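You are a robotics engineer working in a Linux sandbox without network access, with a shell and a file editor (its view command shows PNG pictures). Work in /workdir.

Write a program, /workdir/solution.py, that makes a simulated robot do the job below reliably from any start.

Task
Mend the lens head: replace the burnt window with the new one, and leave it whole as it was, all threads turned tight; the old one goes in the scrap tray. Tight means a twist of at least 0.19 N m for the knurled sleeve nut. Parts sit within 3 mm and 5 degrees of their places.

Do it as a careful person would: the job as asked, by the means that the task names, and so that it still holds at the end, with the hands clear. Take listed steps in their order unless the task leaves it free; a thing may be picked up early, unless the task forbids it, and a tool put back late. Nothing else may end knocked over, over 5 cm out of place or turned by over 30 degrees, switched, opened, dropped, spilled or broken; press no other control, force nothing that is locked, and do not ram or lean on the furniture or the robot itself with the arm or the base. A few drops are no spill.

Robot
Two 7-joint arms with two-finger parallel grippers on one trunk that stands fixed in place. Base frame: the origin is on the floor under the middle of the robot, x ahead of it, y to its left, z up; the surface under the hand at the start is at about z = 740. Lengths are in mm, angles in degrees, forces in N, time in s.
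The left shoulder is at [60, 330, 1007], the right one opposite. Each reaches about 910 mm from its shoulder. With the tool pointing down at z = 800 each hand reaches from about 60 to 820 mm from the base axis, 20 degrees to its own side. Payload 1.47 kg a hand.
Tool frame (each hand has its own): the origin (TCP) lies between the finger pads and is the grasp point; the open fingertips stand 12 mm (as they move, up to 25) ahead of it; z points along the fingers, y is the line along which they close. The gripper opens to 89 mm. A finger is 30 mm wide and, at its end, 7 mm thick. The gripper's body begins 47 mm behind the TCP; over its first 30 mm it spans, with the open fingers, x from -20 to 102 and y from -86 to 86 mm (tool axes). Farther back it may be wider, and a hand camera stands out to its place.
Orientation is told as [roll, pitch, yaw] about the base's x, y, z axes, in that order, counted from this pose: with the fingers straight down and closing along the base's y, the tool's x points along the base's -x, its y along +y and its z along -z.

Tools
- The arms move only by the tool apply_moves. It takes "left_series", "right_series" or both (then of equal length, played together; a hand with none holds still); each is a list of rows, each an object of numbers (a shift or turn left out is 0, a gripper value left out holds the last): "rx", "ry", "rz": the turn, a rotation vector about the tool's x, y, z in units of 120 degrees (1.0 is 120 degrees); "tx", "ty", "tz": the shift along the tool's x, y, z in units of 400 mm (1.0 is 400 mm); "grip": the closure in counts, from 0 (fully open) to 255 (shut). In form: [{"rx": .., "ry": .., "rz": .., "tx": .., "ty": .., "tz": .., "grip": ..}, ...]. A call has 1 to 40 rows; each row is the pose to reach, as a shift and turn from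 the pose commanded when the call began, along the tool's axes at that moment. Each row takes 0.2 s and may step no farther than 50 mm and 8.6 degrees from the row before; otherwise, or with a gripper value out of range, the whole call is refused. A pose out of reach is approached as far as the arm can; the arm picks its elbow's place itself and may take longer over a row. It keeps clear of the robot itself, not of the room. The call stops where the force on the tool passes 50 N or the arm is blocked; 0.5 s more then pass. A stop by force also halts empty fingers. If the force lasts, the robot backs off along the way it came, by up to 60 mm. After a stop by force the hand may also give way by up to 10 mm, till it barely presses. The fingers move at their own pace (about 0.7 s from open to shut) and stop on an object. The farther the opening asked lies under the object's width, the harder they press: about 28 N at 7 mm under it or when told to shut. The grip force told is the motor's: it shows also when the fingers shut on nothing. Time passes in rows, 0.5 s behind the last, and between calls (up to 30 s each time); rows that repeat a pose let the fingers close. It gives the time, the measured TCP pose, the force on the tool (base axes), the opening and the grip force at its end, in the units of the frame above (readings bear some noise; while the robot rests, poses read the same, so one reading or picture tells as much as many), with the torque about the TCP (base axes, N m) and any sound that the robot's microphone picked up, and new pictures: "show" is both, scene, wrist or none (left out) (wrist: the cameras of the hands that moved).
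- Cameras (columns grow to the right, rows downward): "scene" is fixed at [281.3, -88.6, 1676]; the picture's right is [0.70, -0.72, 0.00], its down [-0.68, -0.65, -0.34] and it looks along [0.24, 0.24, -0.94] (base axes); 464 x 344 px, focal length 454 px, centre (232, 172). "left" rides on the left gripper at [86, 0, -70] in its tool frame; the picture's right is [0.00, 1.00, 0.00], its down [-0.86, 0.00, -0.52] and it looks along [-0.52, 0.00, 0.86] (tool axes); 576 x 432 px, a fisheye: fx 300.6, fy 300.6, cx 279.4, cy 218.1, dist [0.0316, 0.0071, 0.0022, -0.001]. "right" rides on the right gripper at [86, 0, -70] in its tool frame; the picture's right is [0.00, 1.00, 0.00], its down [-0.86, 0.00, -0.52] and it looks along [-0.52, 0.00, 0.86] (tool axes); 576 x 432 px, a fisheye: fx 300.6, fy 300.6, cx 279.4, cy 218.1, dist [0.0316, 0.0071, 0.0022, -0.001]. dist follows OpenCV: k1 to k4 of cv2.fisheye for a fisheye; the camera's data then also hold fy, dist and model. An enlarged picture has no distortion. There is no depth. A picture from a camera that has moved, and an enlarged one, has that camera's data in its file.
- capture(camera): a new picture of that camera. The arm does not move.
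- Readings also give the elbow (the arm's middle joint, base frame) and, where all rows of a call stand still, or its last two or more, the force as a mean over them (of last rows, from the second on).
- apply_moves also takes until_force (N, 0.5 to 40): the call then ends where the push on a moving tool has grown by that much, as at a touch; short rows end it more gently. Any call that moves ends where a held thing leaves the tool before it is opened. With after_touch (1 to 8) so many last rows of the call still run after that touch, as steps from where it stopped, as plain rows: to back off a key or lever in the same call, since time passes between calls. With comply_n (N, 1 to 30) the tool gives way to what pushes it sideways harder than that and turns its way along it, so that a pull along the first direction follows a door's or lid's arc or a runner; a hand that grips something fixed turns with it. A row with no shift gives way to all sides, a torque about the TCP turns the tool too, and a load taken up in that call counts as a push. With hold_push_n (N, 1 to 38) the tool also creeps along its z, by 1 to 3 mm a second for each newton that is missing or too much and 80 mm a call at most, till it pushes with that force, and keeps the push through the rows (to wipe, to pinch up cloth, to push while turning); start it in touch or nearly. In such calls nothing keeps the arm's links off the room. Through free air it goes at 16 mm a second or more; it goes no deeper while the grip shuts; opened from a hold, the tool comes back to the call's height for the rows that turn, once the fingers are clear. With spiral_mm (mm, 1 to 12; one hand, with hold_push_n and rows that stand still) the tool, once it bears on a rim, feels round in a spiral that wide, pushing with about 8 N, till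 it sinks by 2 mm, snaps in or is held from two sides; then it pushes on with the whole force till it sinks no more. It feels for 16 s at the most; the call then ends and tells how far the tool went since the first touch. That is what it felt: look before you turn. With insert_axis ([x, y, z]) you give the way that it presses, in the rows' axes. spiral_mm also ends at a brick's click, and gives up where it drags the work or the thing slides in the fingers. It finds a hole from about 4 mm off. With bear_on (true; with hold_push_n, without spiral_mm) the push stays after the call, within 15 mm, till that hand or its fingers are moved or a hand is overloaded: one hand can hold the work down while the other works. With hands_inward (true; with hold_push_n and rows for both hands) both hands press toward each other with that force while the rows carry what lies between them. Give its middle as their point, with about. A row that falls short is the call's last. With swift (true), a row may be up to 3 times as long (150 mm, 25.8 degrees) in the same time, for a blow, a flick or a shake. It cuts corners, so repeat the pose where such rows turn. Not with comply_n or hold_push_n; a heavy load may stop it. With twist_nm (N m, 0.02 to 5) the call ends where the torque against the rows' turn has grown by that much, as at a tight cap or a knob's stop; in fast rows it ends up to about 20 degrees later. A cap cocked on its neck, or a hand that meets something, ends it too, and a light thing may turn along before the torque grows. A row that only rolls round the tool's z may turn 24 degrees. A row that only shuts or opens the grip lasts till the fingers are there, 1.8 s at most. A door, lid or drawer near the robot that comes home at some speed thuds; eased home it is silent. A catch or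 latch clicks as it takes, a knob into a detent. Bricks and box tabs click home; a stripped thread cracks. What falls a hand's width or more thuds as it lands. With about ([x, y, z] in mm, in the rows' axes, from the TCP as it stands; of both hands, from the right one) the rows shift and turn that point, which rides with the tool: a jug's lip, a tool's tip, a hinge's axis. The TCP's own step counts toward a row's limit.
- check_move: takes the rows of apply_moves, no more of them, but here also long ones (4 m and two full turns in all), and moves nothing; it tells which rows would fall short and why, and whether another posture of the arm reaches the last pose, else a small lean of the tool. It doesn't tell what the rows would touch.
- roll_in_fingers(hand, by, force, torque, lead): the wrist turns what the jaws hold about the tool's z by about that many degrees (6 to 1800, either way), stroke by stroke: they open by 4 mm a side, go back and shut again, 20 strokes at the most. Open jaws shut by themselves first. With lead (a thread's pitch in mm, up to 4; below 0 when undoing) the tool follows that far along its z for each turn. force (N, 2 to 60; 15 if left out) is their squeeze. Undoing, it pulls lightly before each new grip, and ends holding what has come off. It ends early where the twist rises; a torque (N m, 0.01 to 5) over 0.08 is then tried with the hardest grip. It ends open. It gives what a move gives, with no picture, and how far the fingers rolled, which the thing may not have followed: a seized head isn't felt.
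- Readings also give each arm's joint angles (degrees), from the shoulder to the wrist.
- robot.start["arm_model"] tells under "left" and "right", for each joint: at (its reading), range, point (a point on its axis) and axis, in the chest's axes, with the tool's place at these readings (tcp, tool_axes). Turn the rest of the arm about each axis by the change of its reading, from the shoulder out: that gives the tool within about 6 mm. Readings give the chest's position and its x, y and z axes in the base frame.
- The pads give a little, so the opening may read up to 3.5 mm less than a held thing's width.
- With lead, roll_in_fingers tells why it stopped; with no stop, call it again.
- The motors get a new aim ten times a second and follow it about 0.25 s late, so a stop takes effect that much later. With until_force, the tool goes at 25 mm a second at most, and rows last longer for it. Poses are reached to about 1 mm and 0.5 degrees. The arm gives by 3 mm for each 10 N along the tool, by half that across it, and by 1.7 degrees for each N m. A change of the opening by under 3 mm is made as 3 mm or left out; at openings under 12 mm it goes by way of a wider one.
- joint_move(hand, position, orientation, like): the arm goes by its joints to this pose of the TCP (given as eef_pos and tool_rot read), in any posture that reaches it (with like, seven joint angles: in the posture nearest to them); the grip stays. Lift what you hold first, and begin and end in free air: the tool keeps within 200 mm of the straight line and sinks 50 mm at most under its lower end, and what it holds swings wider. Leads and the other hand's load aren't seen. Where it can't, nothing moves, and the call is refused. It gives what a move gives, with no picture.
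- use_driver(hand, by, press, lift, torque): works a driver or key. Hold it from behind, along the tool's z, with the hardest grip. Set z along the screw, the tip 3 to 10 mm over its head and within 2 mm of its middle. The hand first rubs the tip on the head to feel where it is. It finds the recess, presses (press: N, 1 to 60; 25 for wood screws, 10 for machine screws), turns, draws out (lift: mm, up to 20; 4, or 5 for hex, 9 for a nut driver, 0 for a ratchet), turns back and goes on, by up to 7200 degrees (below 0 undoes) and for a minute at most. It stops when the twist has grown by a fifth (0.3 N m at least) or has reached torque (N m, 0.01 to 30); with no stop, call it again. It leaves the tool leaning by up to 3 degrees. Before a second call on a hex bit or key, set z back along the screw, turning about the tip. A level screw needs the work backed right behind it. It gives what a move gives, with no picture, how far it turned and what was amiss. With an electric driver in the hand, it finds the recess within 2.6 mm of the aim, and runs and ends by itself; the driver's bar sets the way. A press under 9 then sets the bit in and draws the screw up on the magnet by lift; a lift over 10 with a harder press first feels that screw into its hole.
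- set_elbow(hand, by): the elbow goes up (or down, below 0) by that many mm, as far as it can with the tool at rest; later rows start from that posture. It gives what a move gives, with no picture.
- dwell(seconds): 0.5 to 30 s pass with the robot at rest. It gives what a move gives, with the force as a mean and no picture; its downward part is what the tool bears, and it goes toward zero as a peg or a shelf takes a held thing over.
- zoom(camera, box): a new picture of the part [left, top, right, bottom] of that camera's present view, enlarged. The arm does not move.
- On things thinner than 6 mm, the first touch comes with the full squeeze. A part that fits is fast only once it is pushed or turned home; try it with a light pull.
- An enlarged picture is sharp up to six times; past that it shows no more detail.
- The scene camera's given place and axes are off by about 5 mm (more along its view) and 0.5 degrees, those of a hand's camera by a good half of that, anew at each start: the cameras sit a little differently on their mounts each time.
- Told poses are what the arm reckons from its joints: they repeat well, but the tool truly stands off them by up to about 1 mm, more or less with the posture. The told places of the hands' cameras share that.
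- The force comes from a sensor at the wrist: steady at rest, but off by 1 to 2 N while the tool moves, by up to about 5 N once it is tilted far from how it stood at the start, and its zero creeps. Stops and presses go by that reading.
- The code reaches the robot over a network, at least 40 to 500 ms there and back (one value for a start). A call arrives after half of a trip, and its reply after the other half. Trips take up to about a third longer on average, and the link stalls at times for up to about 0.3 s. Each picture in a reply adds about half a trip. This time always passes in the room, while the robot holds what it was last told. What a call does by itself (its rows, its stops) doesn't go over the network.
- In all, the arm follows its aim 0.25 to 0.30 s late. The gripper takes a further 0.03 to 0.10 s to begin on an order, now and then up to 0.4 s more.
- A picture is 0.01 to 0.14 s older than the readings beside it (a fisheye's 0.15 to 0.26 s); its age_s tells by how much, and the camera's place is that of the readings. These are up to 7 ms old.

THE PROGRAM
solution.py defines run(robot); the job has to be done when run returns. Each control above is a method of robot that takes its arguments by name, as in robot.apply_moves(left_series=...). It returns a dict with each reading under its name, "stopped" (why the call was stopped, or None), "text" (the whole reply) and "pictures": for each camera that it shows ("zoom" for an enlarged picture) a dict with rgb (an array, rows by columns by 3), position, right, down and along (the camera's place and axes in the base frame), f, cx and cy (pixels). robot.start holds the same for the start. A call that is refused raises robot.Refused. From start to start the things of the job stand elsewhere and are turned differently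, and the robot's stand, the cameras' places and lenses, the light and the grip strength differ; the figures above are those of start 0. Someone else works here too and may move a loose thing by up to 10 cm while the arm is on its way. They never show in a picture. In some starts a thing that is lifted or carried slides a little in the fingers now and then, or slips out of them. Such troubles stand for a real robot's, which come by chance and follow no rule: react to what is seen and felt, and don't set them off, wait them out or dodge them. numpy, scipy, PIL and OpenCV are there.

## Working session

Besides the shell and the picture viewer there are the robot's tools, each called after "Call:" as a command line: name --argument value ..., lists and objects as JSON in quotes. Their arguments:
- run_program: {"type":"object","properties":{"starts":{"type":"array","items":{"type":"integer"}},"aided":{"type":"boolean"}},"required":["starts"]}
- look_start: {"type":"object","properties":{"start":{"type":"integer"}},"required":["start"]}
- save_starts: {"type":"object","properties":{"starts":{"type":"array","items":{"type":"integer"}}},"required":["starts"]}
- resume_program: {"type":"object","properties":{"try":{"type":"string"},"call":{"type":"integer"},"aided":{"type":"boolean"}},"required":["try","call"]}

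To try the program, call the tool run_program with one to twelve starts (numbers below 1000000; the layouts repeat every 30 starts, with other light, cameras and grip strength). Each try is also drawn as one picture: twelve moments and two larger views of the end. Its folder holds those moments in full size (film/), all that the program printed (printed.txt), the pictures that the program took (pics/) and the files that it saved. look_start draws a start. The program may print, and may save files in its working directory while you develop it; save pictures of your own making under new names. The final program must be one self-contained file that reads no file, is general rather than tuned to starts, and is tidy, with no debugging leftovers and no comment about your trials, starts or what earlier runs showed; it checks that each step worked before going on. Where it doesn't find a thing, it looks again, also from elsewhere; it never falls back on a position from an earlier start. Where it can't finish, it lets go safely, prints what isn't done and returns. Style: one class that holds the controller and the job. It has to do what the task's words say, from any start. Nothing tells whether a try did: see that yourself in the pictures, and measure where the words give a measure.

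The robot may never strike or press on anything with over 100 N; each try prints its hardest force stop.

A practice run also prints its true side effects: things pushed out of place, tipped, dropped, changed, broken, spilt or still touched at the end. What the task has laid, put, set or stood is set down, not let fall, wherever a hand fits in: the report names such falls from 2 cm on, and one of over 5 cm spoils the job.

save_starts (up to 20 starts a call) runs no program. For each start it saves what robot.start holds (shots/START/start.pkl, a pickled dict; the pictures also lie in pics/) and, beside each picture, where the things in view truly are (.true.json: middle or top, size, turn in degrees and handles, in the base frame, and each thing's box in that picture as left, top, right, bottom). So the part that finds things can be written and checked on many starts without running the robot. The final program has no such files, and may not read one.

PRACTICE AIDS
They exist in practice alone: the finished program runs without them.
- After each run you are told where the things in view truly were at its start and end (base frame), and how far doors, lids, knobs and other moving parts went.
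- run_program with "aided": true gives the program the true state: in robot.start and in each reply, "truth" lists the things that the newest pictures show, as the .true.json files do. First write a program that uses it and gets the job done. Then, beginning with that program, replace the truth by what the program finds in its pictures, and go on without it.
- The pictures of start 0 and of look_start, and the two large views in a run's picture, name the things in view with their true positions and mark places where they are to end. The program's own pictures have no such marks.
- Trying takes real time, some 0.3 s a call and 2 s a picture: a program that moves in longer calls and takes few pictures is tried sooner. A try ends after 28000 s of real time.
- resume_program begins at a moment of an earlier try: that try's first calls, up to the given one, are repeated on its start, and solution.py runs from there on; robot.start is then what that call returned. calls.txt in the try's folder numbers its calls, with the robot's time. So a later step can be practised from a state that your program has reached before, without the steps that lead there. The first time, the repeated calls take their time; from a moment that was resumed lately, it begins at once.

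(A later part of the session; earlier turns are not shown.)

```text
truly, at the end (base frame, mm): air ring middle [567.0, -21.0, 847.0], turned -90.0 degrees; copper nozzle middle [567.0, -21.0, 868.0], turned -90.0 degrees; knurled sleeve nut middle [567.0, -20.0, 840.0], turned -27.0 degrees; burnt window middle [578.0, 224.0, 765.0], turned -90.0 degrees; scrap tray top [577.0, 225.0, 756.0], turned -90.0 degrees; lens head middle [567.0, -20.0, 791.0], turned -90.0 degrees; teal kit board middle [532.0, -20.0, 746.0], turned -90.0 degrees; lens head leaflet middle [839.0, -78.0, 873.0], turned -90.0 degrees; scrap tray middle [577.0, 225.0, 766.0], turned -90.0 degrees
5, 2.2] Tz 0.0 g 54.0 27.7 J7 -154.5  
193.3 screw r [566.5, -20.6, 859.3] [0.0, 0.2, 59.8] F [1.5, -0.3, -0.5] Tz -0.03 g 54.0 27.3 J7 122.9  nut [567, -20, 841] t0
   TRUTH {'name': 'knurled sleeve nut', 'centre': [567.0, -20.0, 841.0], 'size': [54.0, 54.0, 51.0], 'yaw': -150.0, 'tilt': 0, 'foot_top_z': [816.0, 867.0]}
198.5 back r [566.2, -19.8, 859.4] [-0.1, 0.3, 0.2] F [-0.4, -0.2, -0.3] Tz -0.05 g 54.0 27.7 J7 -155.2  
201.5 screw r [567.0, -20.3, 858.5] [0.0, 0.0, 127.9] F [-0.3, 1.2, 0.1] Tz -0.17 g 53.6 26.8 J7 59.1 ['stopped in row 12 (right hand): the torque grew by the amoun'] 
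   TRUTH {'name': 'knurled sleeve nut', 'centre': [567.0, -20.0, 841.0], 'size': [54.0, 54.0, 51.0], 'yaw': -14.0, 'tilt': 0, 'foot_top_z': [815.0, 866.0]}
202.4 spin 4 r [567.0, -20.4, 858.5] [0.1, 0.0, 124.6] F [-0.3, 0.1, 0.0] Tz 0.23 g 53.6 26.6 J7 62.3  
203.4 spin 4 r [567.1, -20.6, 858.5] [0.0, 0.0, 120.5] F [-0.3, -0.8, -0.5] Tz 0.24 g 53.2 26.1 J7 66.1  
204.3 spin 4 r [567.1, -20.8, 858.4] [0.0, 0.0, 116.7] F [0.0, -1.4, -0.8] Tz 0.22 g 53.2 25.6 J7 69.6  
205.3 spin 4 r [566.8, -20.3, 858.6] [0.1, 0.1, 112.2] F [-0.6, -1.6, 0.2] Tz 0.03 g 52.4 23.7 J7 74.0  
206.2 spin 4 r [566.8, -20.4, 858.6] [0.1, 0.0, 108.7] F [0.1, -1.6, -0.1] Tz 0.34 g 52.4 23.6 J7 77.3  
   TRUTH {'name': 'knurled sleeve nut', 'centre': [567.0, -20.0, 840.0], 'size': [54.0, 54.0, 51.0], 'yaw': -27.0, 'tilt': 0, 'foot_top_z': [815.0, 866.0]}
207.4 grip 48 r [566.8, -20.3, 858.6] [0.1, 0.0, 108.2] F [-0.3, -0.4, -0.2] Tz -0.01 g 71.6 0.1 J7 77.8  
208.5 spin 0 r [567.7, -20.9, 889.1] [0.0, 0.0, 108.1] F [-0.1, 0.0, -0.3] Tz 0.0 g 72.0 0.1 J7 79.0  
209.5 spin 0 r [567.3, -20.8, 928.8] [0.0, 0.0, 108.2] F [-0.5, 0.2, -0.8] Tz -0.01 g 71.6 0.1 J7 80.1  
   TRUTH {'name': 'new window', 'centre': [567.0, -20.0, 834.0], 'size': [41.0, 41.0, 19.0], 'yaw': -96.0, 'tilt': 0, 'foot_top_z': [825.0, 844.0]}
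   TRUTH {'name': 'copper nozzle', 'centre': [567.0, -21.0, 868.0], 'size': [41.0, 41.0, 36.0], 'yaw': -90.0, 'tilt': 0, 'foot_top_z': [850.0, 886.0]}
   TRUTH {'name': 'knurled sleeve nut', 'centre': [567.0, -20.0, 840.0], 'size': [54.0, 54.0, 51.0], 'yaw': -27.0, 'tilt': 0, 'foot_top_z': [815.0, 866.0]}
   TRUTH {'name': 'air ring', 'centre': [567.0, -21.0, 847.0], 'size': [41.0, 41.0, 18.0], 'yaw': -90.0, 'tilt': 0, 'foot_top_z': [838.0, 856.0]}
   TRUTH {'name': 'burnt window', 'centre': [578.0, 224.0, 765.0], 'size': [41.0, 41.0, 19.0], 'yaw': -90.0, 'tilt': 0, 'foot_top_z': [756.0, 775.0]}

start 30: the program ran to its end; ended at 202 s after 130 calls; force stops 0; side effects: none; picture: runs/010_start30/film.png
truly, at the start (base frame, mm): new window middle [574.0, -103.0, 761.0], turned -99.0 degrees; copper nozzle middle [517.0, 30.0, 868.0], turned -90.0 degrees; knurled sleeve nut middle [517.0, 30.0, 840.0], turned -90.0 degrees; scrap tray top [527.0, 275.0, 756.0], turned -90.0 degrees; lens head middle [517.0, 30.0, 791.0], turned -90.0 degrees; scrap tray middle [527.0, 275.0, 766.0], turned -90.0 degrees; teal kit board middle [482.0, 30.0, 746.0], turned -90.0 degrees
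truly, at the end (base frame, mm): new window middle [516.0, 30.0, 834.0], turned -69.0 degrees; air ring middle [516.0, 29.0, 847.0], turned -90.0 degrees; copper nozzle middle [516.0, 29.0, 868.0], turned -90.0 degrees; knurled sleeve nut middle [517.0, 30.0, 840.0], turned -28.0 degrees; burnt window middle [526.0, 275.0, 765.0], turned -90.0 degrees; scrap tray top [527.0, 275.0, 756.0], turned -90.0 degrees; lens head middle [517.0, 30.0, 791.0], turned -90.0 degrees; teal kit board middle [482.0, 30.0, 746.0], turned -90.0 degrees; scrap tray middle [527.0, 275.0, 766.0], turned -90.0 degrees; lens head leaflet middle [808.0, 2.0, 873.0], turned -98.0 degrees
7] F [-2.6, 2.2, 1.6] Tz 0.04 g 54.0 27.7 J7 121.2  nut [517, 30, 841] t0
   TRUTH {'name': 'knurled sleeve nut', 'centre': [517.0, 30.0, 841.0], 'size': [54.0, 54.0, 51.0], 'yaw': -150.0, 'tilt': 0, 'foot_top_z': [816.0, 867.0]}
188.8 back r [516.3, 29.3, 860.9] [-0.1, 0.3, 0.0] F [-0.4, 2.9, -0.4] Tz -0.03 g 54.0 27.9 J7 -163.7  
191.7 screw r [517.4, 29.4, 860.1] [0.0, -0.2, 130.3] F [0.2, 2.5, -0.1] Tz -0.14 g 53.2 26.3 J7 52.3 ['stopped in row 12 (right hand): the torque grew by the amoun'] 
   TRUTH {'name': 'knurled sleeve nut', 'centre': [517.0, 30.0, 841.0], 'size': [54.0, 54.0, 51.0], 'yaw': -11.0, 'tilt': 0, 'foot_top_z': [815.0, 866.0]}
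192.7 spin 4 r [517.4, 29.4, 860.1] [0.1, -0.2, 127.1] F [-0.2, 1.1, -0.4] Tz 0.2 g 53.2 26.0 J7 55.4  
193.6 spin 4 r [517.4, 29.4, 860.1] [0.0, -0.2, 123.0] F [0.1, 0.4, -0.4] Tz 0.25 g 53.2 26.1 J7 59.4  
194.4 spin 4 r [517.5, 29.1, 860.1] [0.0, -0.2, 119.1] F [-0.2, -0.5, -0.3] Tz 0.29 g 53.2 25.8 J7 63.2  
195.3 spin 4 r [517.5, 28.6, 860.3] [0.0, -0.2, 114.8] F [-0.1, -0.2, -0.2] Tz 0.2 g 53.2 25.8 J7 67.4  
196.3 spin 4 r [517.3, 28.8, 860.4] [0.0, -0.3, 111.0] F [-0.5, 0.3, -0.4] Tz 0.11 g 52.4 23.0 J7 71.2  
197.2 spin 4 r [517.3, 28.8, 860.4] [0.0, -0.3, 107.4] F [-0.4, 0.1, -0.5] Tz 0.35 g 52.4 23.1 J7 74.8  
   TRUTH {'name': 'knurled sleeve nut', 'centre': [517.0, 30.0, 840.0], 'size': [54.0, 54.0, 51.0], 'yaw': -28.0, 'tilt': 0, 'foot_top_z': [815.0, 866.0]}
198.3 grip 48 r [517.3, 28.8, 860.5] [0.0, -0.3, 106.6] F [-0.3, 0.4, -0.4] Tz 0.01 g 71.6 0.1 J7 75.2  
199.2 spin 0 r [517.2, 29.0, 890.8] [-0.1, -0.3, 106.6] F [-0.1, 0.6, -0.4] Tz 0.0 g 71.6 0.0 J7 76.3  
200.8 spin 0 r [517.4, 29.5, 929.2] [0.0, -0.3, 106.6] F [-0.1, 0.4, -0.3] Tz 0.0 g 71.6 0.0 J7 77.4  
   TRUTH {'name': 'new window', 'centre': [516.0, 30.0, 834.0], 'size': [41.0, 41.0, 19.0], 'yaw': -69.0, 'tilt': 0, 'foot_top_z': [825.0, 844.0]}
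   TRUTH {'name': 'copper nozzle', 'centre': [516.0, 29.0, 868.0], 'size': [41.0, 41.0, 36.0], 'yaw': -90.0, 'tilt': 0, 'foot_top_z': [850.0, 886.0]}
   TRUTH {'name': 'knurled sleeve nut', 'centre': [517.0, 30.0, 840.0], 'size': [54.0, 54.0, 51.0], 'yaw': -28.0, 'tilt': 0, 'foot_top_z': [815.0, 866.0]}
   TRUTH {'name': 'air ring', 'centre': [516.0, 29.0, 847.0], 'size': [41.0, 41.0, 18.0], 'yaw': -90.0, 'tilt': 0, 'foot_top_z': [838.0, 856.0]}
   TRUTH {'name': 'burnt window', 'centre': [526.0, 275.0, 765.0], 'size': [41.0, 41.0, 19.0], 'yaw': -90.0, 'tilt': 0, 'foot_top_z': [756.0, 775.0]}

start 31: the program ran to its end; ended at 189 s after 128 calls; force stops 0; side effects: none; picture: runs/010_start31/film.png
truly, at the start (base frame, mm): new window middle [482.0, -236.0, 761.0], turned 150.0 degrees; copper nozzle middle [467.0, 30.0, 868.0], turned -90.0 degrees; knurled sleeve nut middle [467.0, 30.0, 840.0], turned -90.0 degrees; scrap tray top [477.0, 275.0, 756.0], turned -90.0 degrees; scrap tray middle [477.0, 275.0, 766.0], turned -90.0 degrees; lens head middle [467.0, 30.0, 791.0], turned -90.0 degrees; teal kit board middle [432.0, 30.0, 746.0], turned -90.0 degrees; blue t-shirt middle [643.0, -471.0, 786.0], its own corners (two of the hem, then the upper outer ends) [[686.0, -373.0, 742.0], [668.0, -405.0, 741.0], [604.0, -374.0, 771.0], [618.0, -375.0, 744.0]], the middle of its top edge [622.0, -529.0, 819.0], 12% lying open
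truly, at the end (base frame, mm): air ring middle [467.0, 29.0, 847.0], turned -89.0 degrees; copper nozzle middle [467.0, 29.0, 868.0], turned -89.0 degrees; knurled sleeve nut middle [467.0, 30.0, 840.0], turned -30.0 degrees; burnt window middle [476.0, 275.0, 765.0], turned -90.0 degrees; scrap tray top [477.0, 275.0, 756.0], turned -90.0 degrees; lens head middle [467.0, 30.0, 791.0], turned -90.0 degrees; teal kit board middle [432.0, 30.0, 746.0], turned -90.0 degrees; scrap tray middle [477.0, 275.0, 766.0], turned -90.0 degrees; lens head leaflet middle [756.0, 63.0, 873.0], turned -86.0 degrees
0, 'tilt': 0, 'foot_top_z': [817.0, 868.0]}
170.7 back r [466.9, 29.6, 861.1] [0.6, 0.2, 5.5] F [-1.0, 2.3, 0.0] Tz -0.03 g 54.1 27.4 J7 -103.9  
174.0 screw r [466.8, 29.4, 860.0] [0.0, -0.6, 65.5] F [0.2, 3.7, 0.0] Tz 0.03 g 54.1 27.8 J7 175.8  nut [467, 30, 841] t0
   TRUTH {'name': 'knurled sleeve nut', 'centre': [467.0, 30.0, 841.0], 'size': [54.0, 54.0, 51.0], 'yaw': -143.0, 'tilt': 0, 'foot_top_z': [816.0, 867.0]}
179.2 back r [466.7, 29.5, 859.7] [0.5, 0.4, 5.6] F [-0.9, 2.2, 0.0] Tz -0.01 g 54.1 27.4 J7 -104.1  
182.1 screw r [467.0, 29.6, 858.5] [-0.1, -0.4, 130.7] F [-1.3, 1.3, 0.0] Tz -0.23 g 54.1 27.5 J7 118.7 ['stopped in row 12 (right hand): the torque grew by the amoun'] 
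   TRUTH {'name': 'knurled sleeve nut', 'centre': [467.0, 30.0, 840.0], 'size': [54.0, 54.0, 51.0], 'yaw': -15.0, 'tilt': 0, 'foot_top_z': [815.0, 866.0]}
183.0 spin 4 r [467.0, 29.6, 858.5] [-0.1, -0.4, 127.9] F [0.2, 0.1, 0.0] Tz 0.27 g 54.1 27.8 J7 121.3  
183.8 spin 4 r [467.0, 29.6, 858.5] [-0.1, -0.4, 123.8] F [-0.1, -0.1, -0.2] Tz 0.31 g 54.1 27.0 J7 125.0  
184.7 spin 4 r [467.0, 29.6, 858.4] [-0.1, -0.4, 120.0] F [0.2, 0.1, -0.2] Tz 0.31 g 54.1 27.2 J7 128.5  
185.5 spin 4 r [467.0, 29.7, 858.4] [-0.1, -0.4, 116.0] F [0.6, -0.5, -0.1] Tz 0.35 g 54.1 27.2 J7 132.2  
   TRUTH {'name': 'knurled sleeve nut', 'centre': [467.0, 30.0, 840.0], 'size': [54.0, 54.0, 51.0], 'yaw': -30.0, 'tilt': 0, 'foot_top_z': [815.0, 866.0]}
186.6 grip 48 r [467.0, 29.7, 858.4] [-0.1, -0.4, 115.5] F [-0.1, -0.3, 0.1] Tz 0.01 g 72.3 0.0 J7 132.6  
187.6 spin 0 r [466.9, 29.1, 888.5] [-0.2, -0.4, 115.5] F [-0.1, -0.2, 0.3] Tz 0.0 g 72.3 0.0 J7 131.2  
188.5 spin 0 r [467.4, 28.0, 928.6] [-0.2, -0.4, 115.4] F [0.3, -0.3, -0.1] Tz -0.01 g 72.3 0.0 J7 129.2  
   TRUTH {'name': 'new window', 'centre': [467.0, 30.0, 834.0], 'size': [41.0, 41.0, 19.0], 'yaw': -179.0, 'tilt': 0, 'foot_top_z': [825.0, 844.0]}
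   TRUTH {'name': 'copper nozzle', 'centre': [467.0, 29.0, 868.0], 'size': [41.0, 41.0, 36.0], 'yaw': -89.0, 'tilt': 0, 'foot_top_z': [850.0, 886.0]}
   TRUTH {'name': 'knurled sleeve nut', 'centre': [467.0, 30.0, 840.0], 'size': [54.0, 54.0, 51.0], 'yaw': -30.0, 'tilt': 0, 'foot_top_z': [815.0, 866.0]}
   TRUTH {'name': 'air ring', 'centre': [467.0, 29.0, 847.0], 'size': [41.0, 41.0, 18.0], 'yaw': -89.0, 'tilt': 0, 'foot_top_z': [838.0, 856.0]}
   TRUTH {'name': 'burnt window', 'centre': [476.0, 275.0, 765.0], 'size': [41.0, 41.0, 19.0], 'yaw': -90.0, 'tilt': 0, 'foot_top_z': [756.0, 775.0]}

start 32: the program ran to its end; ended at 233 s after 129 calls; force stops 0; side effects: none; picture: runs/010_start32/film.png
truly, at the start (base frame, mm): new window middle [523.0, -318.0, 761.0], turned 60.0 degrees; copper nozzle middle [467.0, -70.0, 868.0], turned -90.0 degrees; knurled sleeve nut middle [467.0, -70.0, 840.0], turned -90.0 degrees; scrap tray top [477.0, 175.0, 756.0], turned -90.0 degrees; scrap tray middle [477.0, 175.0, 766.0], turned -90.0 degrees; lens head middle [467.0, -70.0, 791.0], turned -90.0 degrees; teal kit board middle [432.0, -70.0, 746.0], turned -90.0 degrees; lens head leaflet middle [715.0, -119.0, 873.0], turned -80.0 degrees
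truly, at the end (base frame, mm): air ring middle [467.0, -70.0, 847.0], turned -90.0 degrees; copper nozzle middle [467.0, -70.0, 868.0], turned -90.0 degrees; knurled sleeve nut middle [467.0, -70.0, 840.0], turned -26.0 degrees; burnt window middle [477.0, 170.0, 765.0], turned -89.0 degrees; scrap tray top [477.0, 175.0, 756.0], turned -90.0 degrees; lens head middle [467.0, -70.0, 791.0], turned -91.0 degrees; teal kit board middle [432.0, -70.0, 746.0], turned -90.0 degrees; lens head leaflet middle [715.0, -119.0, 873.0], turned -80.0 degrees; scrap tray middle [477.0, 175.0, 766.0], turned -90.0 degrees
 g 54.0 27.9 J7 -104.7  
213.2 screw r [467.3, -70.2, 860.1] [-0.1, -0.1, 60.1] F [-0.6, -0.2, -0.2] Tz 0.04 g 54.0 27.9 J7 167.6  nut [467, -70, 841] t0
   TRUTH {'name': 'knurled sleeve nut', 'centre': [467.0, -70.0, 841.0], 'size': [54.0, 54.0, 51.0], 'yaw': -150.0, 'tilt': 0, 'foot_top_z': [816.0, 867.0]}
218.5 back r [467.1, -70.1, 860.0] [0.2, 0.1, 0.2] F [-0.2, -0.3, 0.0] Tz -0.03 g 54.0 28.4 J7 -104.4  
221.7 screw r [467.2, -70.6, 859.2] [0.4, -0.2, 128.5] F [0.5, 0.6, 0.2] Tz -0.16 g 53.2 25.9 J7 106.7 ['stopped in row 12 (right hand): the torque grew by the amoun'] 
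   TRUTH {'name': 'knurled sleeve nut', 'centre': [467.0, -70.0, 841.0], 'size': [54.0, 54.0, 51.0], 'yaw': -12.0, 'tilt': 0, 'foot_top_z': [815.0, 866.0]}
222.8 spin 4 r [467.3, -70.9, 859.3] [0.2, -0.5, 125.8] F [1.1, 0.3, -0.2] Tz 0.16 g 53.2 25.3 J7 109.0  
223.9 spin 4 r [467.4, -71.1, 859.3] [0.2, -0.5, 121.7] F [0.5, -1.0, 0.4] Tz 0.22 g 52.8 25.8 J7 112.5  
225.1 spin 4 r [467.3, -71.0, 859.3] [0.2, -0.5, 117.5] F [-1.1, -2.7, 1.3] Tz 0.11 g 52.8 25.1 J7 116.2  
226.2 spin 4 r [467.6, -71.7, 859.2] [0.4, -0.4, 113.7] F [-1.1, -4.5, 1.3] Tz 0.28 g 52.0 22.8 J7 119.4  
227.4 spin 4 r [467.5, -71.8, 859.2] [0.3, -0.5, 109.8] F [-0.9, -4.0, 1.5] Tz 0.34 g 52.0 23.5 J7 122.8  
   TRUTH {'name': 'knurled sleeve nut', 'centre': [467.0, -70.0, 840.0], 'size': [54.0, 54.0, 51.0], 'yaw': -26.0, 'tilt': 0, 'foot_top_z': [815.0, 866.0]}
229.1 grip 48 r [467.5, -71.8, 859.2] [0.3, -0.5, 109.8] F [0.6, -0.4, -0.3] Tz -0.01 g 71.5 0.0 J7 122.7  
230.3 spin 0 r [467.7, -71.3, 888.9] [-0.1, -0.2, 109.2] F [0.1, 0.1, 0.2] Tz -0.01 g 71.5 0.1 J7 121.0  
231.4 spin 0 r [467.8, -71.1, 928.6] [0.0, -0.5, 109.3] F [0.2, -0.6, -0.2] Tz -0.01 g 71.5 0.0 J7 117.4  
   TRUTH {'name': 'new window', 'centre': [467.0, -70.0, 834.0], 'size': [41.0, 41.0, 19.0], 'yaw': 90.0, 'tilt': 0, 'foot_top_z': [825.0, 844.0]}
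   TRUTH {'name': 'copper nozzle', 'centre': [467.0, -70.0, 868.0], 'size': [41.0, 41.0, 36.0], 'yaw': -90.0, 'tilt': 0, 'foot_top_z': [850.0, 886.0]}
   TRUTH {'name': 'knurled sleeve nut', 'centre': [467.0, -70.0, 840.0], 'size': [54.0, 54.0, 51.0], 'yaw': -26.0, 'tilt': 0, 'foot_top_z': [815.0, 866.0]}
   TRUTH {'name': 'air ring', 'centre': [467.0, -70.0, 847.0], 'size': [41.0, 41.0, 18.0], 'yaw': -90.0, 'tilt': 0, 'foot_top_z': [838.0, 856.0]}
   TRUTH {'name': 'burnt window', 'centre': [477.0, 170.0, 765.0], 'size': [41.0, 41.0, 19.0], 'yaw': -89.0, 'tilt': 0, 'foot_top_z': [756.0, 775.0]}

start 33: the program ran to its end; ended at 182 s after 130 calls; force stops 0; side effects: none; picture: runs/010_start33/film.png
truly, at the start (base frame, mm): new window middle [382.0, -245.0, 761.0], turned 125.0 degrees; copper nozzle middle [417.0, 30.0, 868.0], turned -90.0 degrees; knurled sleeve nut middle [417.0, 30.0, 840.0], turned -90.0 degrees; scrap tray top [427.0, 275.0, 756.0], turned -90.0 degrees; lens head middle [417.0, 30.0, 791.0], turned -90.0 degrees; teal kit board middle [382.0, 30.0, 746.0], turned -90.0 degrees; scrap tray middle [427.0, 275.0, 766.0], turned -90.0 degrees; lens head leaflet middle [713.0, 37.0, 873.0], turned -73.0 degrees
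truly, at the end (base frame, mm): air ring middle [417.0, 30.0, 847.0], turned -91.0 degrees; copper nozzle middle [417.0, 30.0, 868.0], turned -91.0 degrees; knurled sleeve nut middle [417.0, 30.0, 840.0], turned -26.0 degrees; burnt window middle [426.0, 275.0, 765.0], turned -90.0 degrees; scrap tray top [427.0, 275.0, 756.0], turned -90.0 degrees; lens head middle [417.0, 30.0, 791.0], turned -91.0 degrees; teal kit board middle [382.0, 30.0, 746.0], turned -90.0 degrees; scrap tray middle [427.0, 275.0, 766.0], turned -90.0 degrees; lens head leaflet middle [713.0, 37.0, 873.0], turned -73.0 degrees
 F [1.2, -1.8, 0.0] Tz -0.01 g 54.0 22.9 J7 160.4  nut [417, 30, 841] t0
   TRUTH {'name': 'knurled sleeve nut', 'centre': [417.0, 30.0, 841.0], 'size': [54.0, 54.0, 51.0], 'yaw': -152.0, 'tilt': 0, 'foot_top_z': [816.0, 867.0]}
171.3 back r [416.9, 30.4, 859.2] [-0.4, 0.1, 0.2] F [1.4, -2.0, 0.0] Tz 0.01 g 54.0 22.7 J7 -130.6  
174.1 screw r [415.2, 32.1, 858.7] [0.3, 0.0, 132.4] F [-2.1, 1.4, 1.0] Tz -0.12 g 53.5 21.5 J7 90.5 ['stopped in row 12 (right hand): the torque grew by the amoun'] 
   TRUTH {'name': 'knurled sleeve nut', 'centre': [417.0, 30.0, 841.0], 'size': [54.0, 54.0, 51.0], 'yaw': -10.0, 'tilt': 0, 'foot_top_z': [815.0, 866.0]}
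174.9 spin 4 r [415.4, 32.0, 858.8] [0.2, 0.0, 129.2] F [-1.4, 2.3, 1.4] Tz 0.12 g 53.3 21.9 J7 93.7  
175.7 spin 4 r [415.8, 31.4, 858.7] [-0.2, -0.2, 125.0] F [-1.6, 2.1, 1.9] Tz 0.11 g 53.3 20.9 J7 97.6  
176.6 spin 4 r [416.0, 31.3, 858.6] [-0.2, 0.1, 120.9] F [-2.2, 3.2, 1.8] Tz 0.07 g 53.3 20.9 J7 101.8  
177.4 spin 4 r [416.8, 30.2, 858.7] [0.0, -0.1, 116.9] F [-1.5, -0.4, 2.7] Tz 0.03 g 52.3 19.2 J7 105.3  
178.2 spin 4 r [416.9, 29.9, 858.7] [0.0, -0.1, 113.3] F [-0.9, -0.3, 2.7] Tz 0.29 g 52.1 19.4 J7 108.8  
179.0 spin 4 r [416.9, 29.9, 858.7] [0.0, -0.1, 109.4] F [-0.5, -0.4, 2.6] Tz 0.34 g 52.1 18.9 J7 112.5  
   TRUTH {'name': 'knurled sleeve nut', 'centre': [417.0, 30.0, 840.0], 'size': [54.0, 54.0, 51.0], 'yaw': -26.0, 'tilt': 0, 'foot_top_z': [815.0, 866.0]}
180.0 grip 48 r [417.3, 30.9, 858.2] [0.0, -0.1, 108.9] F [0.0, 0.0, 0.0] Tz 0.0 g 72.0 0.1 J7 113.1  
180.8 spin 0 r [416.8, 30.1, 887.8] [0.0, -0.1, 108.9] F [-0.2, 0.1, -0.3] Tz 0.01 g 72.0 0.0 J7 113.8  
181.6 spin 0 r [415.9, 30.0, 927.7] [0.0, -0.1, 108.9] F [-0.2, -0.1, 0.0] Tz -0.01 g 72.0 0.0 J7 114.5  
   TRUTH {'name': 'new window', 'centre': [417.0, 30.0, 834.0], 'size': [41.0, 41.0, 19.0], 'yaw': 154.0, 'tilt': 0, 'foot_top_z': [825.0, 844.0]}
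   TRUTH {'name': 'copper nozzle', 'centre': [417.0, 30.0, 868.0], 'size': [41.0, 41.0, 36.0], 'yaw': -91.0, 'tilt': 0, 'foot_top_z': [850.0, 886.0]}
   TRUTH {'name': 'knurled sleeve nut', 'centre': [417.0, 30.0, 840.0], 'size': [54.0, 54.0, 51.0], 'yaw': -26.0, 'tilt': 0, 'foot_top_z': [815.0, 866.0]}
   TRUTH {'name': 'air ring', 'centre': [417.0, 30.0, 847.0], 'size': [41.0, 41.0, 18.0], 'yaw': -91.0, 'tilt': 0, 'foot_top_z': [838.0, 856.0]}
   TRUTH {'name': 'burnt window', 'centre': [426.0, 275.0, 765.0], 'size': [41.0, 41.0, 19.0], 'yaw': -90.0, 'tilt': 0, 'foot_top_z': [756.0, 775.0]}

start 34: the program ran to its end; ended at 206 s after 129 calls; force stops 0; side effects: none; picture: runs/010_start34/film.png
truly, at the start (base frame, mm): new window middle [412.0, -224.0, 761.0], turned 103.0 degrees; copper nozzle middle [467.0, 30.0, 868.0], turned -90.0 degrees; knurled sleeve nut middle [467.0, 30.0, 840.0], turned -90.0 degrees; scrap tray top [477.0, 275.0, 756.0], turned -90.0 degrees; lens head middle [467.0, 30.0, 791.0], turned -90.0 degrees; scrap tray middle [477.0, 275.0, 766.0], turned -90.0 degrees; teal kit board middle [432.0, 30.0, 746.0], turned -90.0 degrees; lens head leaflet middle [712.0, 5.0, 873.0], turned -103.0 degrees
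truly, at the end (base frame, mm): air ring middle [468.0, 30.0, 847.0], turned -91.0 degrees; copper nozzle middle [468.0, 30.0, 868.0], turned -91.0 degrees; knurled sleeve nut middle [467.0, 30.0, 840.0], turned -26.0 degrees; burnt window middle [477.0, 275.0, 765.0], turned -90.0 degrees; scrap tray top [477.0, 275.0, 756.0], turned -90.0 degrees; lens head middle [467.0, 30.0, 791.0], turned -90.0 degrees; teal kit board middle [432.0, 30.0, 746.0], turned -90.0 degrees; lens head leaflet middle [712.0, 5.0, 873.0], turned -103.0 degrees; scrap tray middle [477.0, 275.0, 766.0], turned -90.0 degrees
 [-0.2, 2.4, 0.6] Tz -0.02 g 54.1 27.6 J7 -104.6  
189.0 screw r [466.5, 30.4, 859.5] [0.2, -0.2, 66.0] F [0.2, 3.2, 0.5] Tz 0.03 g 54.1 28.3 J7 175.5  nut [467, 30, 841] t0
   TRUTH {'name': 'knurled sleeve nut', 'centre': [467.0, 30.0, 841.0], 'size': [54.0, 54.0, 51.0], 'yaw': -142.0, 'tilt': 0, 'foot_top_z': [816.0, 867.0]}
194.1 back r [466.6, 30.1, 859.7] [0.2, 0.3, 6.2] F [-0.3, 2.8, 0.5] Tz 0.02 g 54.1 27.5 J7 -104.8  
197.2 screw r [467.0, 29.6, 858.4] [-0.1, -0.4, 128.5] F [-0.4, -0.1, 0.5] Tz -0.19 g 53.0 26.3 J7 119.4 ['stopped in row 12 (right hand): the torque grew by the amoun'] 
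   TRUTH {'name': 'knurled sleeve nut', 'centre': [467.0, 30.0, 841.0], 'size': [54.0, 54.0, 51.0], 'yaw': -12.0, 'tilt': 0, 'foot_top_z': [815.0, 866.0]}
198.1 spin 4 r [466.7, 30.0, 858.4] [-0.1, -0.3, 125.5] F [-0.1, -0.4, 0.7] Tz 0.18 g 53.0 25.3 J7 122.2  
199.1 spin 4 r [466.7, 29.9, 858.5] [-0.1, -0.3, 121.1] F [-0.1, -0.5, 0.7] Tz 0.11 g 52.7 25.2 J7 126.2  
200.0 spin 4 r [466.3, 30.6, 858.7] [0.0, -0.3, 117.5] F [0.1, 0.5, 0.6] Tz 0.27 g 52.0 23.5 J7 129.5  
201.0 spin 4 r [466.3, 30.6, 858.6] [0.0, -0.3, 113.7] F [-0.2, 0.2, 0.6] Tz 0.3 g 52.0 23.5 J7 133.0  
201.9 spin 4 r [466.3, 30.6, 858.6] [0.0, -0.3, 109.6] F [0.0, -0.4, 0.4] Tz 0.35 g 52.0 23.0 J7 136.7  
   TRUTH {'name': 'knurled sleeve nut', 'centre': [467.0, 30.0, 840.0], 'size': [54.0, 54.0, 51.0], 'yaw': -26.0, 'tilt': 0, 'foot_top_z': [815.0, 866.0]}
203.1 grip 48 r [466.3, 30.6, 858.6] [0.0, -0.3, 109.1] F [-0.2, -0.2, 0.5] Tz 0.0 g 71.7 0.1 J7 137.2  
204.2 spin 0 r [466.7, 30.1, 888.8] [0.0, -0.3, 109.1] F [-0.4, -0.3, 0.6] Tz 0.01 g 71.7 0.1 J7 135.0  
205.3 spin 0 r [466.3, 30.0, 928.8] [0.0, -0.3, 109.1] F [-0.4, -0.1, 0.5] Tz 0.0 g 71.7 0.0 J7 133.2  
   TRUTH {'name': 'new window', 'centre': [467.0, 30.0, 834.0], 'size': [41.0, 41.0, 19.0], 'yaw': 133.0, 'tilt': 0, 'foot_top_z': [825.0, 844.0]}
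   TRUTH {'name': 'copper nozzle', 'centre': [468.0, 30.0, 868.0], 'size': [41.0, 41.0, 36.0], 'yaw': -91.0, 'tilt': 0, 'foot_top_z': [850.0, 886.0]}
   TRUTH {'name': 'knurled sleeve nut', 'centre': [467.0, 30.0, 840.0], 'size': [54.0, 54.0, 51.0], 'yaw': -26.0, 'tilt': 0, 'foot_top_z': [815.0, 866.0]}
   TRUTH {'name': 'air ring', 'centre': [468.0, 30.0, 847.0], 'size': [41.0, 41.0, 18.0], 'yaw': -91.0, 'tilt': 0, 'foot_top_z': [838.0, 856.0]}
   TRUTH {'name': 'burnt window', 'centre': [477.0, 275.0, 765.0], 'size': [41.0, 41.0, 19.0], 'yaw': -90.0, 'tilt': 0, 'foot_top_z': [756.0, 775.0]}
```

```bash
cd /workdir; ls -d runs/010*; grep -c LOST runs/010*/printed.txt; df -h . | tail -1
```

```text
runs/010_start0
runs/010_start1
runs/010_start30
runs/010_start31
runs/010_start32
runs/010_start33
runs/010_start34
runs/010_start4
runs/010_start5
runs/010_start7
runs/010_start8
runs/010_start9
runs/010_start0/printed.txt:1
runs/010_start1/printed.txt:0
runs/010_start30/printed.txt:0
runs/010_start31/printed.txt:0
runs/010_start32/printed.txt:0
runs/010_start33/printed.txt:0
runs/010_start34/printed.txt:0
runs/010_start4/printed.txt:0
runs/010_start5/printed.txt:1
runs/010_start7/printed.txt:1
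runs/010_start8/printed.txt:0
runs/010_start9/printed.txt:0
/dev/vda        252G  2.4G   79G   3% /
```

```bash
cd /workdir; sed -n '20,52p' runs/010_start7/printed.txt | cut -c1-250; echo; grep -B3 -A1 "left the tool" runs/010_start[05]/printed.txt | cut -c1-260; for d in runs/009* runs/010*; do echo $d $(grep "^off" $d/printed.txt); done
```

```text
 71.7 at r [517.7, -120.4, 914.8] [-0.2, 0.1, 0.0] F [-0.1, -0.1, 0.2] Tz 0.0 g 60.5 0.2 J7 -116.0  
 75.4 at r [516.7, -119.4, 864.3] [-0.1, 0.1, 0.0] F [-0.2, 0.0, -0.1] Tz 0.0 g 60.5 0.1 J7 -114.3  
 77.6 grip 255 r [516.8, -119.4, 864.5] [-0.1, 0.1, 0.0] F [0.1, 0.2, 0.0] Tz 0.0 g 40.9 21.8 J7 -114.3  
 79.6 at r [517.6, -120.9, 895.4] [-0.1, 0.1, 0.0] F [-0.1, -0.2, -1.1] Tz 0.0 g 40.9 21.6 J7 -115.6  nozzle [518, -121, 899] t0; air ring [518, -121, 878] t0
 83.3 at r [411.3, -49.4, 894.8] [0.2, -0.2, -0.1] F [0.2, -0.2, -1.1] Tz 0.0 g 40.9 22.1 J7 -99.6  nozzle [411, -50, 898] t0; air ring [412, -50, 877] t0
 85.0 at r [411.9, -49.4, 788.0] [0.0, 0.0, -0.1] F [-0.2, 0.2, -0.9] Tz 0.01 g 40.9 21.8 J7 -95.4  nozzle [412, -50, 792] t0; air ring [412, -50, 771] t0
 86.9 at r [411.7, -49.5, 778.3] [0.0, 0.0, -0.1] F [-0.1, 0.0, 0.1] Tz 0.0 g 40.9 21.5 J7 -95.0 ['stopped in row 5 (right hand): the force on the tool changed'] nozzle [412, -50, 782] t0; air ring [412, -50, 761] t0
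 88.4 grip 82 r [412.4, -50.2, 778.5] [0.0, 0.0, -0.2] F [0.0, 0.3, 0.2] Tz 0.0 g 60.5 0.1 J7 -95.1  
 90.3 at r [411.6, -49.8, 920.6] [0.0, 0.0, 0.4] F [0.0, 0.2, 0.1] Tz -0.01 g 60.5 0.1 J7 -101.3  
 92.4 at r [529.7, -222.4, 899.7] [0.2, 0.3, -30.0] F [-0.2, 0.0, 0.0] Tz -0.01 g 60.5 0.1 J7 -97.0  
 95.9 at l [512.4, -107.7, 931.9] [0.1, 0.4, 0.7] F [-0.2, 0.3, 0.1] Tz -0.01 g 59.9 0.2 J7 -134.4 ['stops so far: 1, the hardest at 50 N', 'stopped in row 11 (left hand): the force on the tool passed '] 
 97.5 at l [516.4, -120.1, 894.2] [-1.4, -0.5, -0.7] F [-5.6, 5.0, 6.3] Tz -0.41 g 59.9 0.0 J7 -135.2 ['stops so far: 1, the hardest at 50 N'] 
101.8 at l [518.6, -126.6, 873.5] [-3.8, -2.1, -0.8] F [-11.6, 7.6, 27.9] Tz -0.85 g 62.8 8.0 J7 -135.2 ['stops so far: 1, the hardest at 50 N'] 
103.5 grip 255 l [517.4, -125.6, 869.4] [-3.6, -1.2, -0.8] F [-0.7, -0.6, 1.1] Tz 0.0 g 36.4 0.1 J7 -135.5 ['stops so far: 2, the hardest at 50 N', 'stopped in row 1 (left hand): the force on the tool passed i'] 
105.0 at l [517.7, -118.4, 883.4] [0.3, -0.5, 0.4] F [-0.3, -0.1, -0.5] Tz -0.02 g 36.4 0.0 J7 -133.2 ['stops so far: 2, the hardest at 50 N'] 
110.0 at l [527.8, 123.3, 885.3] [0.0, 0.2, 29.7] F [-0.3, -0.2, 0.1] Tz -0.01 g 36.4 0.0 J7 -127.2 ['stops so far: 2, the hardest at 50 N'] 
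114.7 at l [527.0, 126.7, 795.3] [-0.1, 0.0, 0.4] F [-0.3, -0.3, -0.1] Tz 0.0 g 36.4 0.0 J7 -156.7 ['stops so far: 2, the hardest at 50 N'] 
116.9 at l [526.5, 125.7, 780.3] [0.2, 0.3, -0.1] F [-0.2, 0.1, 0.7] Tz -0.01 g 36.4 0.0 J7 -156.7 ['stops so far: 2, the hardest at 50 N', 'stopped in row 6 (left hand): the force on the tool changed '] 
118.4 grip 105 l [526.5, 125.6, 780.2] [0.2, 0.3, -0.1] F [-0.1, -0.3, 0.1] Tz -0.01 g 52.4 0.0 J7 -156.6 ['stops so far: 2, the hardest at 50 N'] 
120.0 at l [526.0, 124.9, 859.2] [0.0, -0.2, -0.1] F [-0.5, -0.6, 0.0] Tz 0.0 g 52.4 0.0 J7 -156.3 ['stops so far: 2, the hardest at 50 N'] 
124.7 at l [349.4, 329.6, 1050.4] [-0.1, 0.0, 30.4] F [-0.3, -0.3, 0.0] Tz 0.0 g 52.4 0.0 J7 -143.9 ['stops so far: 2, the hardest at 50 N'] 
126.0 at r [530.3, -222.3, 899.8] [-0.1, 0.1, -30.0] F [0.1, 0.1, -0.3] Tz -0.01 g 60.5 0.1 J7 -97.0 ['stops so far: 2, the hardest at 50 N'] 
127.6 at r [529.4, -222.0, 830.3] [-0.1, 0.1, -30.0] F [0.0, 0.1, -0.2] Tz 0.0 g 60.5 0.0 J7 -94.6 ['stops so far: 2, the hardest at 50 N'] 
131.0 at r [530.3, -221.9, 815.1] [0.3, 0.0, -30.0] F [0.0, 0.8, 0.0] Tz -0.01 g 60.5 0.1 J7 -94.1 ['stops so far: 2, the hardest at 50 N'] 
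132.6 at r [532.3, -217.6, 785.8] [1.0, 0.0, -29.8] F [1.1, 3.9, 10.9] Tz -0.08 g 63.2 4.1 J7 -92.8 ['stops so far: 2, the hardest at 50 N'] 
134.1 grip 255 r [533.6, -216.5, 790.5] [1.2, -0.3, -29.6] F [0.4, 0.6, 1.3] Tz -0.01 g 29.2 0.0 J7 -92.9 ['stops so far: 3, the hardest at 50 N', 'stopped in row 1 (right hand): the force on the tool passed '] new window [534, -216, 762] t1
135.6 at r [530.3, -222.9, 871.3] [0.3, 0.1, -30.2] F [0.1, 0.1, -0.1] Tz 0.0 g 29.5 0.0 J7 -96.2 ['stops so far: 3, the hardest at 50 N'] 
137.6 at r [516.4, -119.4, 872.7] [-0.1, 0.1, 0.2] F [0.0, 0.3, -0.1] Tz -0.01 g 29.5 0.0 J7 -114.8 ['stops so far: 3, the hardest at 50 N'] 
LOST
   TRUTH {'name': 'new window', 'centre': [533.0, -216.0, 761.0], 'size': [41.0, 41.0, 19.0], 'yaw': -103.0, 'tilt': 0, 'foot_top_z': [752.0, 771.0]}
   TRUTH {'name': 'copper nozzle', 'centre': [412.0, -50.0, 782.0], 'size': [41.0, 41.0, 36.0], 'yaw': -90.0, 'tilt': 0, 'foot_top_z': [764.0, 800.0]}
   TRUTH {'name': 'knurled sleeve nut', 'centre': [413.0, -180.0, 777.0], 'size': [54.0, 54.0, 51.0], 'yaw': -29.0, 'tilt': 0, 'foot_top_z': [752.0, 803.0]}
   TRUTH {'name': 'scrap tray', 'centre': [527.0, 125.0, 766.0], 'size': [110.0, 100.0, 28.0], 'yaw': -90.0, 'tilt': 0, 'foot_top_z': [752.0, 780.0]}

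runs/010_start0/printed.txt-151.0 at r [413.6, -29.6, 840.5] [-0.2, -0.3, -0.2] F [-0.4, -0.3, 0.1] Tz 0.0 g 72.5 0.2 J7 -155.0  
runs/010_start0/printed.txt-152.6 at r [412.7, -28.7, 796.1] [0.1, 0.2, 0.3] F [-0.7, -0.2, 0.4] Tz -0.01 g 72.5 0.1 J7 -161.7  
runs/010_start0/printed.txt-154.8 grip 255 r [412.8, -29.0, 796.2] [0.2, 0.1, 0.3] F [-0.9, -0.4, 0.3] Tz 0.0 g 53.9 27.9 J7 -161.8  
runs/010_start0/printed.txt:156.5 at r [413.2, -28.5, 940.6] [-0.2, -0.2, -0.1] F [-0.7, 0.2, -0.1] Tz -0.01 g 0.9 3.5 J7 -140.5 ['stopped in row 4 (right hand): the held thing left the tool;'] nut [409, -85, 779] t90
runs/010_start0/printed.txt-158.1 at r [516.8, 30.1, 939.3] [-0.1, -0.1, -0.1] F [-0.6, -0.1, 0.4] Tz 0.0 g 0.0 21.5 J7 -158.8  
--
runs/010_start5/printed.txt-107.7 at r [373.6, -126.5, 815.1] [0.0, -0.1, -30.4] F [0.2, -0.2, 0.2] Tz 0.0 g 60.5 0.1 J7 -116.6  
runs/010_start5/printed.txt-109.1 at r [372.5, -125.2, 779.1] [0.1, -0.1, -29.9] F [0.3, -0.1, 0.0] Tz 0.01 g 60.5 0.1 J7 -116.3  
runs/010_start5/printed.txt-111.0 grip 255 r [372.4, -125.3, 779.1] [-0.2, 0.2, -29.8] F [0.1, -0.2, 0.4] Tz 0.0 g 40.3 27.9 J7 -116.8  
runs/010_start5/printed.txt:112.5 at r [372.6, -126.1, 872.9] [0.3, 0.0, -29.8] F [0.2, 0.0, 0.2] Tz 0.0 g 10.4 2.7 J7 -118.0 ['stopped in row 3 (right hand): the held thing left the tool;'] new window [370, -141, 761] t0
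runs/010_start5/printed.txt-114.3 at r [416.8, 30.4, 872.3] [-0.2, 0.2, 0.1] F [0.2, -0.3, 0.0] Tz 0.0 g 0.0 21.6 J7 -132.5  
runs/009_start2 off [ 0.4 -0.4 -18.1] off [ -0.8 -0.3 -17.8] off [ -0.7 -0.3 -19.1]
runs/009_start3 off [ -1.2 0.6 -17.6] off [ 0.3 0.5 -18.9] off [ -1.4 0.4 -17.9]
runs/009_start6 off [ 0.7 0.2 -18.5] off [ -0.6 0.5 -19.1] off [ -0.7 0.7 -19.2]
runs/010_start0 off [ 1.1 0.4 -17.3] off [ 0.4 1.4 -18.7]
runs/010_start1 off [ 0. -1. -17.7] off [ -0.7 -0.9 -19.1] off [ 0.2 -0.3 -18.2]
runs/010_start30 off [ -1. 1. -17.5] off [ 0.6 0.5 -18.3] off [ 0.3 0.8 -18.3]
runs/010_start31 off [ 0. -0.1 -17.8] off [ -0.6 0.5 -17.8] off [ -0.3 0.7 -17.5]
runs/010_start32 off [ -0.3 -0.4 -18. ] off [ -0.7 0.7 -18.4] off [ -0.5 0.4 -19. ]
runs/010_start33 off [ 0.1 0.2 -18.1] off [ -0.2 0.4 -18.4] off [ 0.6 -0.7 -17.7]
runs/010_start34 off [ 0.3 -0.8 -17.2] off [ -0.6 -0.2 -18.9] off [ 0. -0.6 -18.5]
runs/010_start4 off [ 0.8 0.8 -17.5] off [ -0.5 1.3 -19. ] off [ -0.1 0.4 -18.3]
runs/010_start5
runs/010_start7
runs/010_start8 off [ 0.8 0.1 -17.2] off [ -0.4 0.3 -18.3] off [ 0.8 0.7 -18.4]
runs/010_start9 off [ -1.1 0.3 -17.5] off [ 0. 0.6 -18.8] off [ -0.1 -0.3 -18.7]
```

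View /workdir/runs/010_start7/film.png

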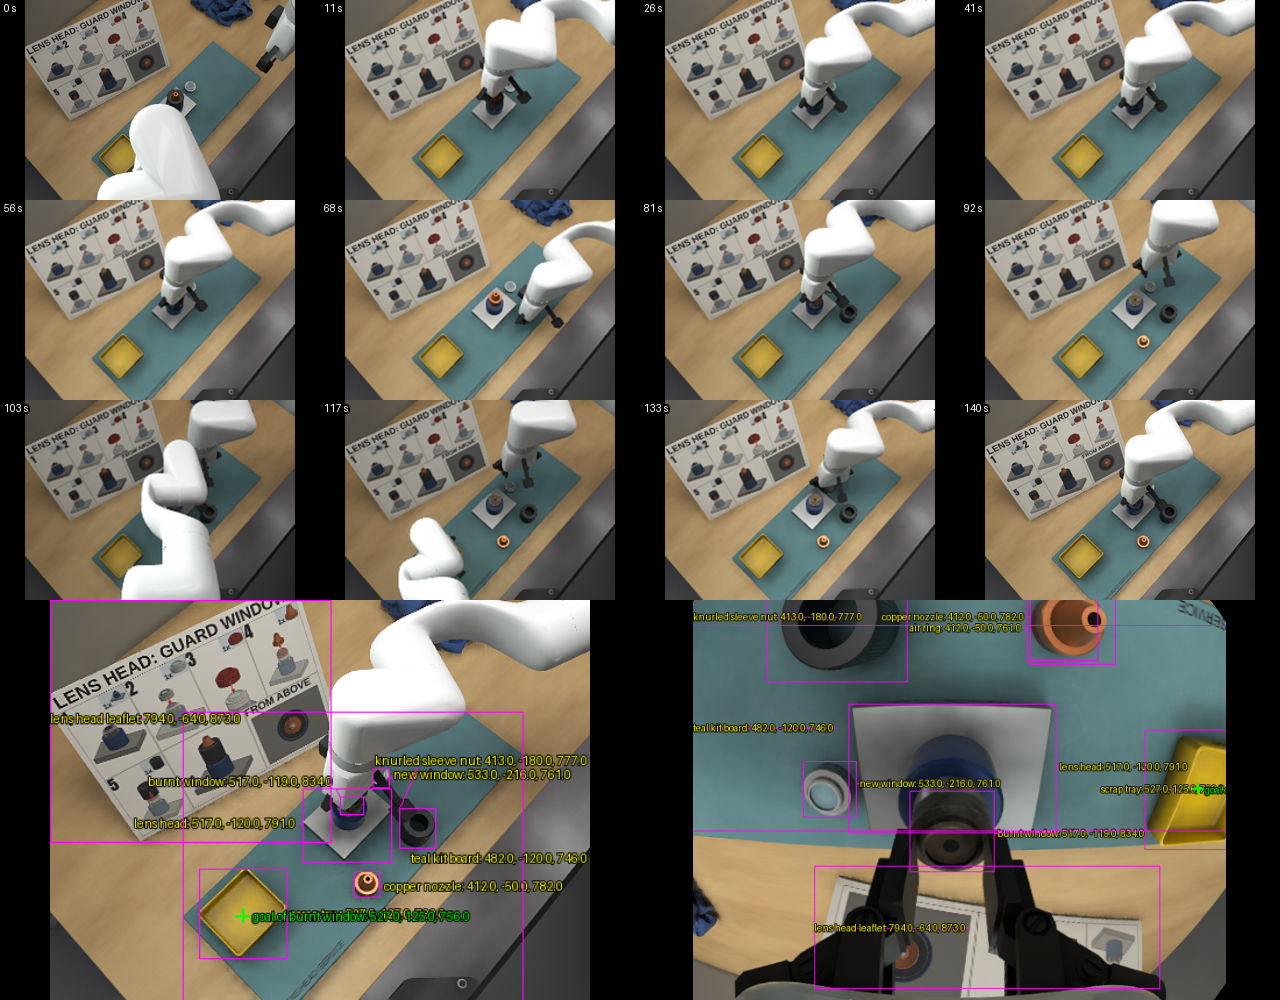

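```bash
cd /workdir; python3 - <<'E'
import re,glob,ast
for d in sorted(glob.glob('runs/009*')+glob.glob('runs/010*')):
    last={}
    for l in open(d+'/printed.txt'):
        m=re.match(r'\s*([\d.]+) (.*?) ([lr]) (\[.*?\]) (\[.*?\]) F (\[.*?\]) Tz (\S+) g (\S+) (\S+) J7 (\S+)(.*)',l)
        if not m: continue
        t,tag,h,p,o,F,tz,g,gf,j,rest=m.groups(); p=ast.literal_eval(p)
        for n,c,ti in re.findall(r'([a-z][a-z ]+) (\[[-\d, ]+\]) t(\d+)',rest):
            n=n.strip(); c=ast.literal_eval(c); off=[c[i]-p[i] for i in range(3)]
            if float(gf)<10: print(d[5:],t,tag,'FREE',n,c,ti,'hand',p); continue
            if abs(off[0])>2.5 or abs(off[1])>2.5 or int(ti)>2 or (n in last and abs(off[2]-last[n])>2.5): print(d[5:],t,tag,n,'off',[round(a,1) for a in off],'tilt',ti,'prev dz',round(last.get(n,0),1))
            last[n]=off[2]
E
grep -E " l \[" runs/010_start32/printed.txt | cut -c1-200
```

```text
009_start3 94.8 at FREE new window [371, -222, 762] 0 hand [382.2, -245.4, 830.5]
009_start3 96.6 at FREE new window [350, -185, 761] 0 hand [349.2, -184.7, 815.1]
010_start0 156.5 at FREE nut [409, -85, 779] 90 hand [413.2, -28.5, 940.6]
010_start32 109.3 grip 105 FREE burnt window [477, 170, 765] 0 hand [477.3, 174.7, 784.8]
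010_start5 112.5 at FREE new window [370, -141, 761] 0 hand [372.6, -126.1, 872.9]
010_start7 134.1 grip 255 FREE new window [534, -216, 762] 1 hand [533.6, -216.5, 790.5]
  2.0 at l [349.5, 330.2, 1048.8] [-0.2, 0.2, 30.1] F [0.4, 0.0, -0.3] Tz 0.0 g 88.8 0.0 J7 -140.8  
 90.6 at l [468.0, -70.0, 930.4] [-0.1, 0.1, 0.2] F [0.1, -0.2, 0.2] Tz -0.01 g 60.0 0.0 J7 -133.8  
 92.0 at l [466.0, -69.9, 889.2] [-0.1, 0.1, 0.1] F [0.1, -0.2, 0.1] Tz -0.01 g 60.0 0.0 J7 -133.4  
 95.0 at l [467.1, -70.2, 853.3] [0.3, -0.1, -0.4] F [0.1, -0.3, 0.2] Tz -0.01 g 60.0 0.0 J7 -133.1  
 97.2 grip 255 l [467.2, -70.2, 853.7] [0.3, -0.2, -0.4] F [-0.3, -0.2, 0.4] Tz -0.01 g 40.8 27.5 J7 -133.1  
 98.9 at l [467.1, -68.9, 884.6] [-0.2, 0.0, 0.1] F [0.1, -0.2, -0.5] Tz -0.02 g 40.8 27.6 J7 -133.3  burnt window [467, -69, 865] t1
102.8 at l [476.0, 174.6, 885.2] [0.2, 0.1, 30.1] F [0.0, -0.2, -0.2] Tz -0.01 g 40.8 27.8 J7 -129.4  burnt window [476, 175, 866] t0
106.1 at l [478.8, 175.2, 795.2] [-0.1, -0.2, 0.0] F [-0.1, -0.1, -0.6] Tz -0.01 g 40.8 27.8 J7 -160.8  burnt window [479, 175, 776] t1
108.0 at l [478.3, 174.5, 784.8] [-0.1, -0.2, 0.1] F [0.0, -0.3, 0.9] Tz -0.02 g 40.8 27.6 J7 -160.6 ['stopped in row 5 (left hand): the force on the tool changed '] burnt window [478, 174, 766] t1
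109.3 grip 105 l [477.3, 174.7, 784.8] [-0.1, -0.2, 0.1] F [0.2, -0.3, 0.3] Tz -0.01 g 52.0 0.0 J7 -160.6  burnt window [477, 170, 765] t0
110.7 at l [477.3, 174.9, 859.4] [0.0, -0.1, -0.3] F [0.0, -0.5, -0.4] Tz 0.0 g 52.0 0.0 J7 -160.2  
114.5 at l [350.0, 329.9, 1051.6] [0.0, -0.1, 30.3] F [-0.3, -0.3, 0.2] Tz -0.01 g 52.0 0.0 J7 -143.7  
```

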